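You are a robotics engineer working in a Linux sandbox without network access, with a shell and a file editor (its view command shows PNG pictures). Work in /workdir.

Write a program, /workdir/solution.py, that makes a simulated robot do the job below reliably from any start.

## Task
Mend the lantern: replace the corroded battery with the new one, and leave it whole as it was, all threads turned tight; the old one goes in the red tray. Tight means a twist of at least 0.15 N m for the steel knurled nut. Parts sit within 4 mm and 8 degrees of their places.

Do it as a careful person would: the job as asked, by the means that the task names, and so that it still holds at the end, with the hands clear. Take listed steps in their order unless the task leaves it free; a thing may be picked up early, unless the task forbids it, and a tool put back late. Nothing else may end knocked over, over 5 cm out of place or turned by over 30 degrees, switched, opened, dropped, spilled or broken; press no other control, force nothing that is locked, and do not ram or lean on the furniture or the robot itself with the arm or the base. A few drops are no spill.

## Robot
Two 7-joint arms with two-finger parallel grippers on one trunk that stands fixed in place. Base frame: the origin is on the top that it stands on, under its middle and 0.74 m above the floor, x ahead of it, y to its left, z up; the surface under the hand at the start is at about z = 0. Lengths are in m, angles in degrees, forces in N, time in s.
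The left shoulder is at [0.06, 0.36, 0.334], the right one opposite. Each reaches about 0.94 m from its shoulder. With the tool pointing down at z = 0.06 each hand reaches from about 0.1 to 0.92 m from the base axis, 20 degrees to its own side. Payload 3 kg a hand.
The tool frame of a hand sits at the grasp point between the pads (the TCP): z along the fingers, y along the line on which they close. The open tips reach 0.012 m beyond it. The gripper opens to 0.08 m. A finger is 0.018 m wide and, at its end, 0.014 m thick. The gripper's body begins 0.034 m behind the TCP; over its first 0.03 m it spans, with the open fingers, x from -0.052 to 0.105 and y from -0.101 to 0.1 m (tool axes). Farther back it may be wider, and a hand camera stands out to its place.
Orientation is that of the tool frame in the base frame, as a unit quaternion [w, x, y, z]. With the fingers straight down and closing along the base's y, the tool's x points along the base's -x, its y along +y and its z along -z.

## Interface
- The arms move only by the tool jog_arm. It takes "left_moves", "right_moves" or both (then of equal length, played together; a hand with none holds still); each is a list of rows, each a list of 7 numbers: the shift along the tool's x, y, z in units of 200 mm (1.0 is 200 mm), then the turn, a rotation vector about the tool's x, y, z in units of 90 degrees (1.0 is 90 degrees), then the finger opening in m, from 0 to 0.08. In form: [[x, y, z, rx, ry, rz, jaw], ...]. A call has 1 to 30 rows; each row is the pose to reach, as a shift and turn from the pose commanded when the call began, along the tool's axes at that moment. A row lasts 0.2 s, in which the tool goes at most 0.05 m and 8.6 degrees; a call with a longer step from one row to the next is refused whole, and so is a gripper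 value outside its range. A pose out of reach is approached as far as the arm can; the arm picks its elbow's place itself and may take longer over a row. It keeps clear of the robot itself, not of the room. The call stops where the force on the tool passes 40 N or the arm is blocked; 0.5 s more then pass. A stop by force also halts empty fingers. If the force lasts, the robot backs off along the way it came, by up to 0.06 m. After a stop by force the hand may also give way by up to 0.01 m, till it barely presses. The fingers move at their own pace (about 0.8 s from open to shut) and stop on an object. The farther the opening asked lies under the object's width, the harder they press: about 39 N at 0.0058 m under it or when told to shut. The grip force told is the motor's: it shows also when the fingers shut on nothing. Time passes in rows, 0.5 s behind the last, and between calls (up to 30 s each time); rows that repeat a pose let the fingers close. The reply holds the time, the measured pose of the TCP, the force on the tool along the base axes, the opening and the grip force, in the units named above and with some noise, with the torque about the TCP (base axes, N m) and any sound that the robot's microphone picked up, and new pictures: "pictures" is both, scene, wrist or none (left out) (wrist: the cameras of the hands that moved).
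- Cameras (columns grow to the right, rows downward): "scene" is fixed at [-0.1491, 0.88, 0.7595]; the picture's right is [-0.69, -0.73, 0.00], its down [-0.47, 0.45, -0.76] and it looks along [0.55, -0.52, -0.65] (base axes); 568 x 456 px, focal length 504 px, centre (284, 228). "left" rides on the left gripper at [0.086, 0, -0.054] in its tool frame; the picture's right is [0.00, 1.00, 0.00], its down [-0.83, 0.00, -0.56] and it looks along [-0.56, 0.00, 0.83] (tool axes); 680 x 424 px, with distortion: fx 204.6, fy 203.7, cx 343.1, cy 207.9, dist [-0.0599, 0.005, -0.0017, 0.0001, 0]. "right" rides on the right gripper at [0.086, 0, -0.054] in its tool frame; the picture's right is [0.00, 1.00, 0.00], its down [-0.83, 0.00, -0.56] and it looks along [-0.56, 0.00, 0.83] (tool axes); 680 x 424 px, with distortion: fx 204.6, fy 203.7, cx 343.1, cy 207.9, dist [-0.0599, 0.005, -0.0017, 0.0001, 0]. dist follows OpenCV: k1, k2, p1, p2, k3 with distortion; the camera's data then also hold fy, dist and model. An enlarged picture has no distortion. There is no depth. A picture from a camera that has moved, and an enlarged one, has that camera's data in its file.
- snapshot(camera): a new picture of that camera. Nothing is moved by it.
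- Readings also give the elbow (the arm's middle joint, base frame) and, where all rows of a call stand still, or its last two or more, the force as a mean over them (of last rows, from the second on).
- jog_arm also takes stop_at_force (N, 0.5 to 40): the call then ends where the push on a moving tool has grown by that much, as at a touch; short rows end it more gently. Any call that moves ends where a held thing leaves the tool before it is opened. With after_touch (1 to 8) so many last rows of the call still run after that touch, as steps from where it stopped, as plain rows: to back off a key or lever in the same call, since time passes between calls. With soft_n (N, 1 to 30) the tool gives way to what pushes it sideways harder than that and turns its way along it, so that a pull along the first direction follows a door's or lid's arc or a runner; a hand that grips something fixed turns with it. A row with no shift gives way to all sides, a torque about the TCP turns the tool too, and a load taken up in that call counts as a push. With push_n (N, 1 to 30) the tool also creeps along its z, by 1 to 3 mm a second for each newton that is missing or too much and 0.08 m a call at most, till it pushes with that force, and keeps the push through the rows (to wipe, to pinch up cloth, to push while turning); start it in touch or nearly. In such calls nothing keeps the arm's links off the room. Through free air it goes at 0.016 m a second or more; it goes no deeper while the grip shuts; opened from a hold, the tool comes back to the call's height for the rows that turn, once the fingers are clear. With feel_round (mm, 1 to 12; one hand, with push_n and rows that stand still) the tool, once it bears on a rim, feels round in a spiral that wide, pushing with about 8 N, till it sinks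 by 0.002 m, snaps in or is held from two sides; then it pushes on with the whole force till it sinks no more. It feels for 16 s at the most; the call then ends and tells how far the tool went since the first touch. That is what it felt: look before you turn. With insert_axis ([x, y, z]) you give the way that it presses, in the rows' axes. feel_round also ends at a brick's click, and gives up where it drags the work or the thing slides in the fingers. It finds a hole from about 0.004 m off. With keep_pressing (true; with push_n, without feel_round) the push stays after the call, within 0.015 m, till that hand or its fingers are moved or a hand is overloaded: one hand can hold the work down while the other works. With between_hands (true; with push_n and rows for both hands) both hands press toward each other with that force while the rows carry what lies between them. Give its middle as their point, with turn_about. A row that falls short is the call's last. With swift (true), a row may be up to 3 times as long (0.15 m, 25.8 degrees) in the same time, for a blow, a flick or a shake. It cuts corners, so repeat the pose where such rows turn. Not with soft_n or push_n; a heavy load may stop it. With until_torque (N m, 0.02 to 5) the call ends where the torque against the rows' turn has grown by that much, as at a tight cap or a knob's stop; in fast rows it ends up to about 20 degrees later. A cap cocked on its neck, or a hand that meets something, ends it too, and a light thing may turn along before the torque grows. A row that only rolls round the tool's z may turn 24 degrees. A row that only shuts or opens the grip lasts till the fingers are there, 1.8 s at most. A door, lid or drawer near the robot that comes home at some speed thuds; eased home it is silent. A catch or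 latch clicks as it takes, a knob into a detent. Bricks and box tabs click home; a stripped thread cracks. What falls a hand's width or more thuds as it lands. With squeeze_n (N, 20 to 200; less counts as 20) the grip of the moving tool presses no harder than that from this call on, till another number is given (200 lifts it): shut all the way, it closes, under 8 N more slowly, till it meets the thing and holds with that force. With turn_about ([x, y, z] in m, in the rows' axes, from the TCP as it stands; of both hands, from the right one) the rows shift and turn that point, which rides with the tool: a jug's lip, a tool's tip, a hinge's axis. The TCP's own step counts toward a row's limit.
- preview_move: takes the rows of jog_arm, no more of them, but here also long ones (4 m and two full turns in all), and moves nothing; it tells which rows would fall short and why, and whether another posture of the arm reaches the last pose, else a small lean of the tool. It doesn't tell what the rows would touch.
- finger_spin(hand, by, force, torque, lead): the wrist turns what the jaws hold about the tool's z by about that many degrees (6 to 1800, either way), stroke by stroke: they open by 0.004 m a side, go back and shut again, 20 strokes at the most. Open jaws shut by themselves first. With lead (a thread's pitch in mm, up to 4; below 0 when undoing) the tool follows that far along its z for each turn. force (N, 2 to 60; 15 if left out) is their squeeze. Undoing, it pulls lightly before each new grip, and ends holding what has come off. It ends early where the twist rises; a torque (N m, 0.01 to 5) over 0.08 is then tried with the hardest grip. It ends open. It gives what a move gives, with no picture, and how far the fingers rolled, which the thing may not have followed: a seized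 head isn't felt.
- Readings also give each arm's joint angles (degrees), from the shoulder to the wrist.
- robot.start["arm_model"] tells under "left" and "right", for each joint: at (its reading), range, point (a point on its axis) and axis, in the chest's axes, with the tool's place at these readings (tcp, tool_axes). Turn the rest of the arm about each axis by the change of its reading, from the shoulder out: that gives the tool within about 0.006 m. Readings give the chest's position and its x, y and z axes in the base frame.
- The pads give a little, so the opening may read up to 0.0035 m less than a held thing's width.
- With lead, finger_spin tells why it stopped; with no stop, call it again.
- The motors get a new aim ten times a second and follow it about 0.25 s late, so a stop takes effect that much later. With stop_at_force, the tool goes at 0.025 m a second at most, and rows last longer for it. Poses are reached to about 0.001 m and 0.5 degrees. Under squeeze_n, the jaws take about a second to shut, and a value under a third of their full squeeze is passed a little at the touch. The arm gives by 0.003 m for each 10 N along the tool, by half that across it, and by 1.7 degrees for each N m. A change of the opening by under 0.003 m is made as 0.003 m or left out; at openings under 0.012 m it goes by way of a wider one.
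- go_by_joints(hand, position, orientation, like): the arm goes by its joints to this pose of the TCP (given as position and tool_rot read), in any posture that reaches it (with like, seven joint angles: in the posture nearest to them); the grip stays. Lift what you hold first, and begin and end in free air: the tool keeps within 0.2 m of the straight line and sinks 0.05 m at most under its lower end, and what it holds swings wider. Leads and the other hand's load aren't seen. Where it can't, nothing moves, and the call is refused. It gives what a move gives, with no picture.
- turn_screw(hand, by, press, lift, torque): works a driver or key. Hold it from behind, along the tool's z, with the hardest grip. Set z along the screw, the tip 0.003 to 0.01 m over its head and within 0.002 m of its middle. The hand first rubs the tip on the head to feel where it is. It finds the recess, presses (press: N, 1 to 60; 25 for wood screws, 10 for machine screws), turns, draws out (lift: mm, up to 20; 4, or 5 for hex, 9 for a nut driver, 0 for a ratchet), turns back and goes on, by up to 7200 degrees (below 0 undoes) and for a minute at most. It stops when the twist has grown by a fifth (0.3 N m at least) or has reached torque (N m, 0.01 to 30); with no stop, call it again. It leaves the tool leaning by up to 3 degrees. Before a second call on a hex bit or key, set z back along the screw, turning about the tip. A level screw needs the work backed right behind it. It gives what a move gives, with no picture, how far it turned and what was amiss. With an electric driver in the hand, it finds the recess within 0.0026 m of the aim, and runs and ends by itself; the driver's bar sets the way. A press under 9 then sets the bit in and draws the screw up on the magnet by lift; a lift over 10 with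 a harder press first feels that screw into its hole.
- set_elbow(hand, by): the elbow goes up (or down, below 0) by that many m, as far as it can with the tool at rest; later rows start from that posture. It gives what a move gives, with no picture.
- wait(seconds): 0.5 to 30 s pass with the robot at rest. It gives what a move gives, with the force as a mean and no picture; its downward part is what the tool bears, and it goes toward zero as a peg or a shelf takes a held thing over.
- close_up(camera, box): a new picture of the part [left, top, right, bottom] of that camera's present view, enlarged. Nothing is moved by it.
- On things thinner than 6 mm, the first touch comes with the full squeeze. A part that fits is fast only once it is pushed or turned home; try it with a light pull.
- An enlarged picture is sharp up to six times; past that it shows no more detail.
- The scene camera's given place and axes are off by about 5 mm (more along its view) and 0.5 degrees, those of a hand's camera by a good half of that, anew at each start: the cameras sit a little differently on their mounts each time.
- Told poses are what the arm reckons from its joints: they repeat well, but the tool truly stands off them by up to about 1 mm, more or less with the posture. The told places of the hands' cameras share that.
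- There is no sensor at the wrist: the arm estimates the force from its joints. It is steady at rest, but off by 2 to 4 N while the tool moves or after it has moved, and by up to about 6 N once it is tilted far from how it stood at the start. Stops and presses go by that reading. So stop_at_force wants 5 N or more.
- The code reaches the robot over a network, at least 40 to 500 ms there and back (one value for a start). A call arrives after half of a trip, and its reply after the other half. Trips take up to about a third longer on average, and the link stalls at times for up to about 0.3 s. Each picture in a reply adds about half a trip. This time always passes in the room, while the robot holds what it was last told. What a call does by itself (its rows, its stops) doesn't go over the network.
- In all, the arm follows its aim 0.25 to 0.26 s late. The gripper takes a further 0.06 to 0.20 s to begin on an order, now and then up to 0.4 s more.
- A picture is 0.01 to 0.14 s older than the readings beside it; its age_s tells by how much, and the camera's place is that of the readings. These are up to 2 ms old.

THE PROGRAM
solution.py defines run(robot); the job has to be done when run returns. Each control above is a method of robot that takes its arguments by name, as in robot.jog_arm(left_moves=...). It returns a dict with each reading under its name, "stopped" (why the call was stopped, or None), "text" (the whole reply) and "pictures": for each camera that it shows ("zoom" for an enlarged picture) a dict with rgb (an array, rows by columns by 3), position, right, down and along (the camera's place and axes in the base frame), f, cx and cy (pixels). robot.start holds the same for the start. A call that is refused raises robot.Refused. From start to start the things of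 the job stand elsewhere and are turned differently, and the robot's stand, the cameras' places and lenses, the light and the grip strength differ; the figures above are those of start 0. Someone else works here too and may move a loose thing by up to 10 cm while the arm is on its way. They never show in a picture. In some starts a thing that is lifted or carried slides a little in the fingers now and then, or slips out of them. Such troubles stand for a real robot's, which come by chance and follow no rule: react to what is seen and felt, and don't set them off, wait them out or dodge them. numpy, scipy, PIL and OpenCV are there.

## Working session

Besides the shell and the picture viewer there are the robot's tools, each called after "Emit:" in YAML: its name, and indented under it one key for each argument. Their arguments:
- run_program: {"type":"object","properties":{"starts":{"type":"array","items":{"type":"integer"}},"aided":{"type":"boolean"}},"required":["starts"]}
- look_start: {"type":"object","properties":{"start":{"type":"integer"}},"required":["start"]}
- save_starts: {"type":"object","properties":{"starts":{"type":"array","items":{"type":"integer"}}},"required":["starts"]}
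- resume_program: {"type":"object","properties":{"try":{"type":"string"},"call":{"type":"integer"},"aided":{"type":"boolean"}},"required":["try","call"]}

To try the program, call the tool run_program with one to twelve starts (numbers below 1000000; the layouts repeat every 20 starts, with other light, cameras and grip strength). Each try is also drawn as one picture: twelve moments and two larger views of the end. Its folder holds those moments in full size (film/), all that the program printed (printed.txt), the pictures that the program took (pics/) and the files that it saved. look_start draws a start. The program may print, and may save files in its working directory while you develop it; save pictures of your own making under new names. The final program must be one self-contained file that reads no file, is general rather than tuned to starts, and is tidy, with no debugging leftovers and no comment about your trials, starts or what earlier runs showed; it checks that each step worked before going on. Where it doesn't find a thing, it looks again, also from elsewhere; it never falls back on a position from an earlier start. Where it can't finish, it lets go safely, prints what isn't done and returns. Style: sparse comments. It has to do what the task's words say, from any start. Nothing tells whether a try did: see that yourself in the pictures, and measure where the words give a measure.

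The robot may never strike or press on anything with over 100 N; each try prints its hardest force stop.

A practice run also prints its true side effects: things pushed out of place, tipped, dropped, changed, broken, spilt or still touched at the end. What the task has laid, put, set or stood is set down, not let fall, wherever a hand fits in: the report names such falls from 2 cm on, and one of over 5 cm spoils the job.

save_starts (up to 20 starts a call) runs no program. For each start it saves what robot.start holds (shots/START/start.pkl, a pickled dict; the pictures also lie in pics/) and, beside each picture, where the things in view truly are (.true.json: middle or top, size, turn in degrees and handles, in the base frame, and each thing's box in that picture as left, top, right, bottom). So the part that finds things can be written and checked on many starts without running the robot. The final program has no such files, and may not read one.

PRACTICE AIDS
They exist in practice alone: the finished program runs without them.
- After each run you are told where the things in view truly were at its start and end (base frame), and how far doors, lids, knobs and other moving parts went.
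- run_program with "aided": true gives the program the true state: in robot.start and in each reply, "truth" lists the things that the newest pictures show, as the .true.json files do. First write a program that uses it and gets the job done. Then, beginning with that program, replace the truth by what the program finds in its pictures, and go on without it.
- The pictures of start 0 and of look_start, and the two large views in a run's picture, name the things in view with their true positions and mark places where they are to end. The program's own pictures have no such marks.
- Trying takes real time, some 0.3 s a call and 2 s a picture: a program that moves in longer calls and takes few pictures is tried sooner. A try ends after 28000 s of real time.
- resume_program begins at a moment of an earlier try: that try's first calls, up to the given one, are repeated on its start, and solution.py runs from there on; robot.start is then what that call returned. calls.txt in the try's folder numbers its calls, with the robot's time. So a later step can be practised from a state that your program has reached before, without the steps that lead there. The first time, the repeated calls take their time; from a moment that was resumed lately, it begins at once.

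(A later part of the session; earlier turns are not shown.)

View /workdir/v/m.png

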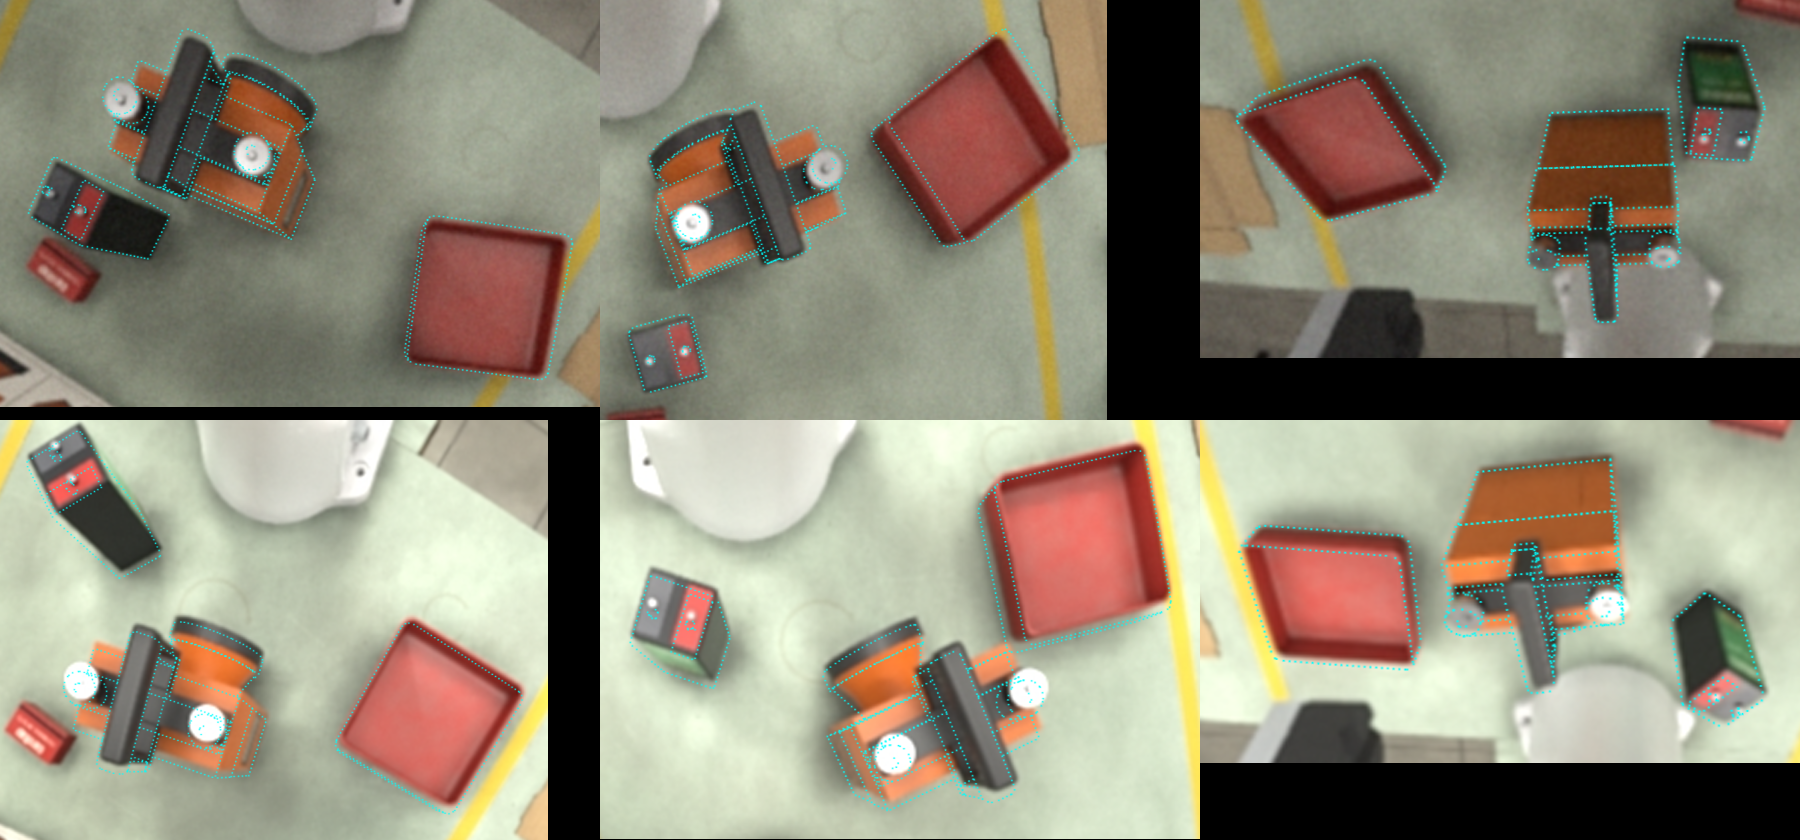

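```bash
cd /workdir && ls && wc -l src/*.py && cat src/motion.py
```

```text
dev.py
geo.py
ik.py
kin.py
mont.py
pics
runs
shots
solution.py
src
start0
t1.py
t2.py
t3.py
t4.py
t5.py
tab.py
v
   72 src/base0.py
   46 src/bench.py
  124 src/camera.py
   15 src/dev.py
  116 src/motion.py
   69 src/parts.py
  191 src/shape.py
  633 total
from functools import cached_property

import cv2
import numpy as np
from scipy import ndimage
from scipy.spatial import ConvexHull
from scipy.spatial.transform import Rotation

UP = np.array([0.0, 0.0, 1.0])
DOWN = np.diag([-1.0, 1.0, -1.0])


class Trouble(Exception):
    pass


def turn(axis, degrees):
    return Rotation.from_euler(axis, degrees, degrees=True).as_matrix()


def down(yaw, pitch=0.0):
    """Fingers down, hand camera looking toward yaw; pitch leans the wrist that way too."""
    return turn('z', yaw) @ turn('y', pitch) @ DOWN


def wrap(angle, period=360.0):
    return (angle + period / 2) % period - period / 2


def heading(v):
    return float(np.degrees(np.arctan2(v[1], v[0])))


def yaw_of(R):
    return heading([R[1, 1], -R[0, 1]])


def rotvec(R):
    return Rotation.from_matrix(R).as_rotvec()


def spin(v):
    return Rotation.from_rotvec(v).as_matrix()


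class Arm:
    def __init__(self, robot, hand):
        self.robot, self.hand, self.jaw = robot, hand, 0.08
        model = robot.start['arm_model'][hand]
        self.shoulder = np.add(robot.start['chest position'], model['point'][0])
        self.roll_middle = -45.0 if hand == 'left' else 45.0
        self.read(robot.start)

    def read(self, reply):
        w, x, y, z = reply[self.hand + '_tool_rot']
        self.R = Rotation.from_quat([x, y, z, w]).as_matrix()
        self.p = np.array(reply[self.hand + '_position'], float)
        self.force = np.array(reply[self.hand + '_ft_force'], float)
        self.torque = np.array(reply[self.hand + '_ft_torque'], float)
        self.width = reply[self.hand + '_width']
        self.reply = reply
        return reply

    def roll(self, p, yaw):
        """The last joint's turn away from the middle of its range."""
        return wrap(yaw - heading(p - self.shoulder) - self.roll_middle)

    def row(self, p, R, jaw):
        shift = self.R.T @ (p - self.p) / 0.2
        return [*shift.tolist(), *(rotvec(self.R.T @ R) / (np.pi / 2)).tolist(), float(jaw)]

    def jog(self, rows, **options):
        return self.read(self.robot.jog_arm(**{self.hand + '_moves': rows}, **options))

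    def line(self, p0, R0, p1, R1, arc):
        """Pose as a function of 0..1; with arc, the way leads round the shoulder."""
        a0, a1 = heading(p0 - self.shoulder), heading(p1 - self.shoulder)
        r0, r1 = np.hypot(*(p0 - self.shoulder)[:2]), np.hypot(*(p1 - self.shoulder)[:2])
        y0, y1 = yaw_of(R0), yaw_of(R1)
        sweep = self.roll(p1, y1) - self.roll(p0, y0) + a1 - a0
        lean = turn('z', -y0) @ R0
        change = rotvec(lean.T @ turn('z', -y1) @ R1)

        def pose(t):
            p = p0 + (p1 - p0) * t
            if arc:
                a = np.radians(a0 + (a1 - a0) * t)
                p[:2] = self.shoulder[:2] + (r0 + (r1 - r0) * t) * np.array([np.cos(a), np.sin(a)])
            return p, turn('z', y0 + sweep * t) @ lean @ spin(change * t)
        return pose

    def steps(self, goals, step, arc):
        poses, (p0, R0) = [], (self.p, self.R)
        for p1, R1 in goals:
            pose = self.line(p0, R0, np.array(p1, float), R1, arc)
            a, b = pose(0.0), pose(0.01)
            c, d = pose(0.99), pose(1.0)
            length = 100 * max(np.linalg.norm(b[0] - a[0]), np.linalg.norm(d[0] - c[0]))
            angle = 100 * np.degrees(np.linalg.norm(rotvec(a[1].T @ b[1])))
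            n = max(1, int(np.ceil(max(length / step, angle / min(8.0, step * 270)))))
            poses += [pose(k / n) for k in range(1, n + 1)]
            p0, R0 = poses[-1]
        return poses

    def follow(self, goals, jaw=None, step=0.04, arc=False, **options):
        """Go through the poses; returns why the arm stopped, or None."""
        self.jaw = self.jaw if jaw is None else jaw
        poses = self.steps(goals, step, arc)
        for k in range(0, len(poses), 30):
            stopped = self.jog([self.row(p, R, self.jaw) for p, R in poses[k:k + 30]], **options)['stopped']
            if stopped:
                return stopped
        return None

    def go(self, p, R=None, **options):
        return self.follow([(p, self.R if R is None else R)], **options)
```

```bash
cd /workdir && cat src/camera.py src/shape.py
```

```text
class Pose:
    def __init__(self, p, R=np.eye(3)):
        self.p, self.R = np.array(p, float), R

    def __matmul__(self, other):
        return Pose(self.place(other.p), self.R @ other.R)

    def place(self, points):
        return np.asarray(points, float) @ self.R.T + self.p

    def local(self, points):
        return (np.asarray(points, float) - self.p) @ self.R

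    def inverse(self):
        return Pose(self.local(np.zeros(3)), self.R.T)

    def nudged(self, d):
        return Pose(self.p + d[:3], spin(d[3:]) @ self.R)

    @property
    def yaw(self):
        return heading(self.R[:, 0])

    @property
    def tilt(self):
        return float(np.degrees(np.arccos(np.clip(self.R[2, 2], -1, 1))))


def standing(x, y, z=0.0, yaw=0.0):
    return Pose([x, y, z], turn('z', yaw))


COLOURS = ('orange', 'red', 'green', 'dark', 'steel', 'grey', 'bench', 'tape')
BENCH = np.array([-0.055, 0.115])


def ramp(value, zero, one):
    return np.clip((value - zero) / (one - zero), 0, 1)


def chroma(rgb):
    return -np.diff(np.log(rgb + 8), axis=-1)


class Lens:
    """What is learnt about a camera: how it sits off its told place, and its colour cast."""

    def __init__(self):
        self.mount, self.cast = np.zeros(6), np.zeros(2)


class View:
    def __init__(self, picture, lens, hidden_by=()):
        self.rgb = np.array(picture['rgb'][..., :3], np.float32)
        self.smooth = cv2.GaussianBlur(self.rgb, (0, 0), 0.8)
        self.size = np.array(self.rgb.shape[1::-1])
        axes = np.array([picture['right'], picture['down'], picture['along']], float)
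        self.told = Pose(picture['position'], Rotation.from_matrix(axes.T).as_matrix())
        self.focal = np.array([picture['f'], picture.get('fy') or picture['f']], float)
        self.centre = np.array([picture['cx'], picture['cy']], float) - PIXEL
        self.dist = np.array(picture.get('dist', np.zeros(5)), float)
        self.lens, self.hidden_by = lens, list(hidden_by)

    @cached_property
    def colours(self):
        """How much each pixel looks like each of COLOURS."""
        level = self.smooth.mean(2)
        rg, gb = np.moveaxis(chroma(self.smooth) - self.lens.cast, 2, 0)
        tint = np.hypot(rg, gb)
        off_bench = np.hypot((gb - rg - BENCH[1] + BENCH[0]) / 2, (rg + gb - BENCH.sum()) / 2.5)
        bench = ramp(off_bench, 0.055, 0.025) * ramp(level, 50, 75)
        return np.array([
            ramp(rg, 0.2, 0.4) * ramp(gb - 0.4 * rg, -0.03, 0.1),
            ramp(rg, 0.25, 0.5) * ramp(gb - 0.4 * rg, 0.05, -0.08),
            ramp(rg, -0.15, -0.32),
            ramp(level, 160, 60) * ramp(tint, 0.4, 0.2) * (1 - bench),
            np.maximum(ramp(level, 70, 110) * ramp(tint, 0.25, 0.12) * ramp(gb - rg, 0.14, 0.07), ramp(level, 215, 240)),
            ramp(tint, 0.35, 0.2) * (1 - bench),
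            bench,
            ramp(gb - rg, 0.15, 0.25) * ramp(rg + gb, 0.1, 0.2) * ramp(rg, -0.15, -0.08) * ramp(level, 50, 75)], np.float32)

    def colour(self, name):
        return self.colours[COLOURS.index(name)]

    def camera(self, extra=0.0):
        d = self.lens.mount + extra
        return self.told @ Pose(d[:3], spin(d[3:]))

    def project(self, points, extra=0.0):
        q = self.camera(extra).local(points)
        depth = np.maximum(q[..., 2], 1e-4)
        x, y = q[..., 0] / depth, q[..., 1] / depth
        k1, k2, p1, p2, k3 = self.dist
        r = np.minimum(x * x + y * y, 9.0)
        gain = 1 + r * (k1 + r * (k2 + r * k3))
        uv = np.stack([x * gain + 2 * p1 * x * y + p2 * (r + 2 * x * x),
                       y * gain + p1 * (r + 2 * y * y) + 2 * p2 * x * y], -1)
        return np.clip(uv * self.focal + self.centre, -1e4, 1e4)

    def inside(self, uv, margin=2):
        return np.all((uv > margin) & (uv < self.size - 1 - margin), -1)

    def unhidden(self, points, things):
        eye, seen = self.camera().p, np.ones(len(points), bool)
        for shape, pose in [*things, *self.hidden_by]:
            seen &= ~shape.hides(pose.local(points), pose.local(eye))
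        return seen


PIXEL = 0.0


def lookup(image, uv, outside=0.0):
    flat = uv.astype(np.float32).reshape(-1, uv.shape[-2], 2)
    out = cv2.remap(image, flat, None, cv2.INTER_LINEAR, borderValue=(outside,) * 4)
    return out.reshape(uv.shape[:-1] + image.shape[2:])


def grid(centre, half, cell, z):
    x = centre[0] + np.arange(-half[0], half[0] + cell / 2, cell)
    y = centre[1] + np.arange(-half[1], half[1] + cell / 2, cell)
    return np.stack(np.broadcast_arrays(x[:, None], y[None, :], z), -1)


def box(x, y, z, corner=0.0):
    """Corner points in mm; x and y are half sizes or ranges, z is a range."""
    spans = [(-s, s) if np.isscalar(s) else s for s in (x, y, z)]
    rounding = [(1, 0, 0), (0, 1, 0), (0, 0, 1), (.707, .707, 0), (.707, 0, .707), (0, .707, .707)]
    return np.unique([[spans[k][s[k]] + (2 * s[k] - 1) * corner * (d[k] - 1) for k in range(3)]
                      for s in np.ndindex(2, 2, 2) for d in rounding], axis=0)


def ring(x, radius, z, n=24):
    a = np.arange(n) * 2 * np.pi / n
    return np.stack([x + radius * np.cos(a), radius * np.sin(a), np.full(n, float(z))], -1)


def lathe(x, *profile):
    return np.vstack([ring(x, radius, z) for radius, z in profile])


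def patch(x, y, z):
    return np.array([[x[0], -y, z], [x[1], -y, z], [x[1], y, z], [x[0], y, z]], float)


class Shape:
    """Convex pieces (colour, points in mm), and outlines on upward faces with their colour on the left."""

    def __init__(self, pieces, marks=()):
        self.pieces, self.marks, self.planes, edges, tints = pieces, marks, [], [], []
        for colour, points in pieces:
            hull = ConvexHull(points / 1000)
            self.planes.append(np.unique(hull.equations.round(6), axis=0))
            for i, k in np.ndindex(len(hull.simplices), 3):
                j = hull.neighbors[i, k]
                m, n = hull.equations[[i, j], :3]
                if j > i and m @ n < 0.9999:
                    edges.append([*hull.points[np.delete(hull.simplices[i], k)], m, n, (m + n) / 2])
                    tints.append(COLOURS.index(colour))
        for colour, points in marks:
            for a, b in zip(points / 1000, np.roll(points, -1, 0) / 1000):
                edges.append([a, b, UP, UP, np.cross(b - a, UP) / np.linalg.norm(b - a)])
                tints.append(COLOURS.index(colour))
        self.a, self.b, self.m, self.n, self.out = np.array(edges).transpose(1, 0, 2)
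        self.tint, self.bend = np.array(tints), np.sum(self.m * self.n, 1)
        self.corners = np.vstack([points for _, points in pieces]) / 1000

    def hides(self, points, eye):
        hidden = np.zeros(len(points), bool)
        for planes in self.planes:
            start = points @ planes[:, :3].T + planes[:, 3] + 0.0002
            rise = (eye - points) @ planes[:, :3].T
            t = -start / np.where(np.abs(rise) < 1e-12, 1e-12, rise)
            hidden |= np.where(rise < 0, t, 0).max(1, initial=0) < np.where(rise >= 0, t, 1).min(1, initial=1)
        return hidden

    @cached_property
    def from_above(self):
        """Points on the upper side with their colours, and points just beside the shape."""
        low, high = self.corners.min(0), self.corners.max(0)
        cell = np.sqrt(np.prod((high - low)[:2])) / 14
        points = grid((low + high) / 2, (high - low) / 2 + 2.5 * cell, cell, -1.0)
        tint = np.full(points.shape[:2], -1)
        for (colour, _), planes in zip(self.pieces, self.planes):
            slope = np.where(np.abs(planes[:, 2]) < 1e-6, 1e-9, planes[:, 2])
            z = -(points[..., :2] @ planes[:, :2].T + planes[:, 3]) / slope
            top = np.where(slope > 0, z, 9).min(2)
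            higher = (top > np.where(slope < 0, z, -9).max(2)) & (top > points[..., 2])
            points[higher, 2], tint[higher] = top[higher], COLOURS.index(colour)
        for colour, outline in self.marks:
            a = outline / 1000
            left = np.cross(np.roll(a, -1, 0) - a, points[..., None, :] - a)[..., 2] > 0
            tint[left.all(2) & (np.abs(points[..., 2] - a[0, 2]) < 0.002)] = COLOURS.index(colour)
        gap, nearest = ndimage.distance_transform_edt(tint < 0, return_indices=True)
        points[..., 2] = points[tuple(nearest)][..., 2]
        return points[tint >= 0], tint[tint >= 0], points[(gap > 1.2) & (gap < 2.3)]

    def outline(self, pose, view, spacing, others=()):
        """Points on the edges in view, the outward way in the picture, and the colour that ends there (-1: none)."""
        sight = pose.local(view.camera().p) - self.a
        first, second = np.sum(self.m * sight, 1) > 0, np.sum(self.n * sight, 1) > 0
        crease = first & second & (self.bend < 0.5)
        shown = np.flatnonzero((first != second) | crease | (first & (self.bend == 1)))
        a, b = pose.place(self.a[shown]), pose.place(self.b[shown])
        length = np.clip(np.linalg.norm(view.project(a) - view.project(b), axis=1), 1e-6, 600)
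        ends = np.cumsum(length)
        at = np.arange(0, ends[-1], spacing)
        k = np.searchsorted(ends, at)
        points = b[k] + (a - b)[k] * ((ends[k] - at) / length[k])[:, None]
        uv = view.project(points)
        across = (view.project(points + (b - a)[k] * 0.01) - uv)[:, ::-1] * [-1, 1]
        outward = view.project(points + self.out[shown[k]] @ pose.R.T * 1e-4) - uv
        across *= (np.sign(np.sum(across * outward, 1)) / (np.linalg.norm(across, axis=1) + 1e-12))[:, None]
        keep = view.inside(uv) & view.unhidden(points, [(self, pose), *others])
        return points[keep], across[keep], np.where(crease, -1, self.tint)[shown[k]][keep]


def nearest_edges(view, uv, across, tint, reach):
    """For each point the offset in pixels to the likeliest edge across it, and a weight for that."""
    offsets = np.arange(-reach - 3, reach + 3.1, 0.5)
    line = uv[:, None] + offsets[:, None] * across[:, None]
    side = across[:, None, ::-1] * [-1, 1]
    profile = sum(lookup(view.smooth, line + k * side) for k in (-1.2, 0, 1.2)) / 3
    slope = np.linalg.norm(profile[:, 6:-4] - profile[:, 4:-6], axis=2)
    before, here, after = slope[:, :-2], slope[:, 1:-1], slope[:, 2:]
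    strength = here / (profile[:, 6:-6].mean(2) + 40)
    agrees = np.zeros_like(here)
    for k in set(tint) - {-1}:
        colour = lookup(view.colours[k], line[tint == k])
        agrees[tint == k] = colour[:, 1:-11] - colour[:, 11:-1]
    peak = (here > before) & (here >= after) & (strength > 0.025) & view.inside(line[:, 6:-6])
    worth = peak * strength / (strength + 0.1) * np.clip(0.25 + agrees, 0.03, 1)
    offsets = offsets[6:-6]
    k = np.argmax(worth * np.exp(-0.5 * (offsets / (0.7 * reach)) ** 2), 1)
    i = np.arange(len(uv))
    bow = np.minimum(before - 2 * here + after, -1e-6)[i, k]
    return offsets[k] + np.clip(0.25 * (before - after)[i, k] / bow, -0.5, 0.5), worth[i, k]


FLAT = np.array([0.02, 0.02, 1e-6, 1e-6, 1e-6, 0.3])
FREE = np.array([0.02, 0.02, 0.02, 0.2, 0.2, 0.3])
MOUNT = np.array([0.003, 0.003, 0.003, 0.006, 0.006, 0.006])


def fit(shape, pose, views, doubt=FLAT, others=(), reach=0.004, calibrate=False):
    """Move the pose till the shape's edges lie on the pictures'; returns it and the share that do."""
    moved, share = np.zeros(6), 0.0
    for stage in (1, 1, 0.7, 0.5, 0.35, 0.25, 0.15, 0.1, 0, 0):
        prior = np.concatenate([doubt, MOUNT if calibrate else np.full(6, 1e-9)])
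        H = np.eye(12)
        g = -np.concatenate([moved, views[0].lens.mount * calibrate]) / prior
        hits, total = 0.0, 1e-9
        for view in views:
            scale = view.focal[0] / np.linalg.norm(pose.place(shape.corners.mean(0)) - view.camera().p)
            span = int(np.clip(reach * stage * scale, 2, 30))
            points, across, tint = shape.outline(pose, view, 3, others)
            if len(points) < 5:
                continue
            uv = view.project(points)
            offset, worth = nearest_edges(view, uv, across, tint, span)
            shifts = [view.project(pose.nudged(d).place(pose.local(points))) for d in np.eye(6) * 1e-5]
            shifts += [view.project(points, d) for d in np.eye(6) * 1e-5] if calibrate else [uv] * 6
            J = np.sum((np.array(shifts) - uv) * across, 2).T * 1e5 * prior
            weight = worth / (1 + (offset / (0.35 * span)) ** 2) / span
            H += J.T @ (J * weight[:, None])
            g += J.T @ (offset * weight)
            hits += np.sum((worth > 0) & (np.abs(offset) < 1.0))
            total += len(points)
        step = np.linalg.solve(H, g) * prior
        pose, moved, share = pose.nudged(step[:6]), moved + step[:6], hits / total
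        if calibrate:
            views[0].lens.mount += step[6:]
    return pose, share


def likeness(shape, R, places, views):
    """How well the colours seen agree with the shape standing at each of the places."""
    points, tint, beside = shape.from_above
    kinds, counts = np.unique(tint, return_counts=True)
    scores, weights = [], []
    for view in views:
        uv = view.project(places[:, None] + points @ R.T)
        shares = [lookup(view.colours[k], uv[:, tint == k]).mean(1) for k in kinds]
        around = lookup(view.colours[kinds[counts.argmax()]], view.project(places[:, None] + beside @ R.T)).mean(1)
        inner = np.exp(np.average(np.log(np.array(shares) + 0.05), 0, np.sqrt(counts)))
        scores.append(inner * (1 - 0.8 * around))
        weights.append(view.inside(uv).mean(1) ** 2)
    return np.sum(np.multiply(scores, weights), 0) / (np.sum(weights, 0) + 0.3)


def search(shape, views, centre, half, z=0.0, others=(), tries=5):
    """The best fit of the shape standing within half of the centre, and the share of its edges found."""
    points, tint, _ = shape.from_above
    cell = np.ptp(points[:, :2], axis=0).min() / 7
    places = grid(centre, half, min(cell, 0.008), z).reshape(-1, 3)
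    key = np.bincount(tint).argmax()
    height = UP * np.median(points[tint == key, 2])
    blur = [cv2.dilate(view.colours[key], np.ones((15, 15))) for view in views]
    seen = np.array([lookup(b, v.project(places[:, None] + height), np.nan)[:, 0] for b, v in zip(blur, views)])
    places = places[np.nansum(seen - 0.5, 0) > 0]
    if not len(places):
        return None, 0.0
    yaws = np.arange(-180, 180, 12)
    scores = np.array([likeness(shape, turn('z', yaw), places, views) for yaw in yaws])
    found = []
    for _ in range(tries):
        i, j = np.unravel_index(scores.argmax(), scores.shape)
        if scores[i, j] < 0.2:
            break
        scores[np.ix_(np.abs(wrap(yaws - yaws[i])) < 30, np.linalg.norm(places - places[j], axis=1) < 0.02)] = 0
        pose, share = fit(shape, standing(*places[j], yaws[i]), views, others=others, reach=0.008)
        found.append((share * likeness(shape, pose.R, pose.p[None], views)[0], pose, share))
    return max(found, key=lambda f: f[0])[1:] if found else (None, 0.0)
```

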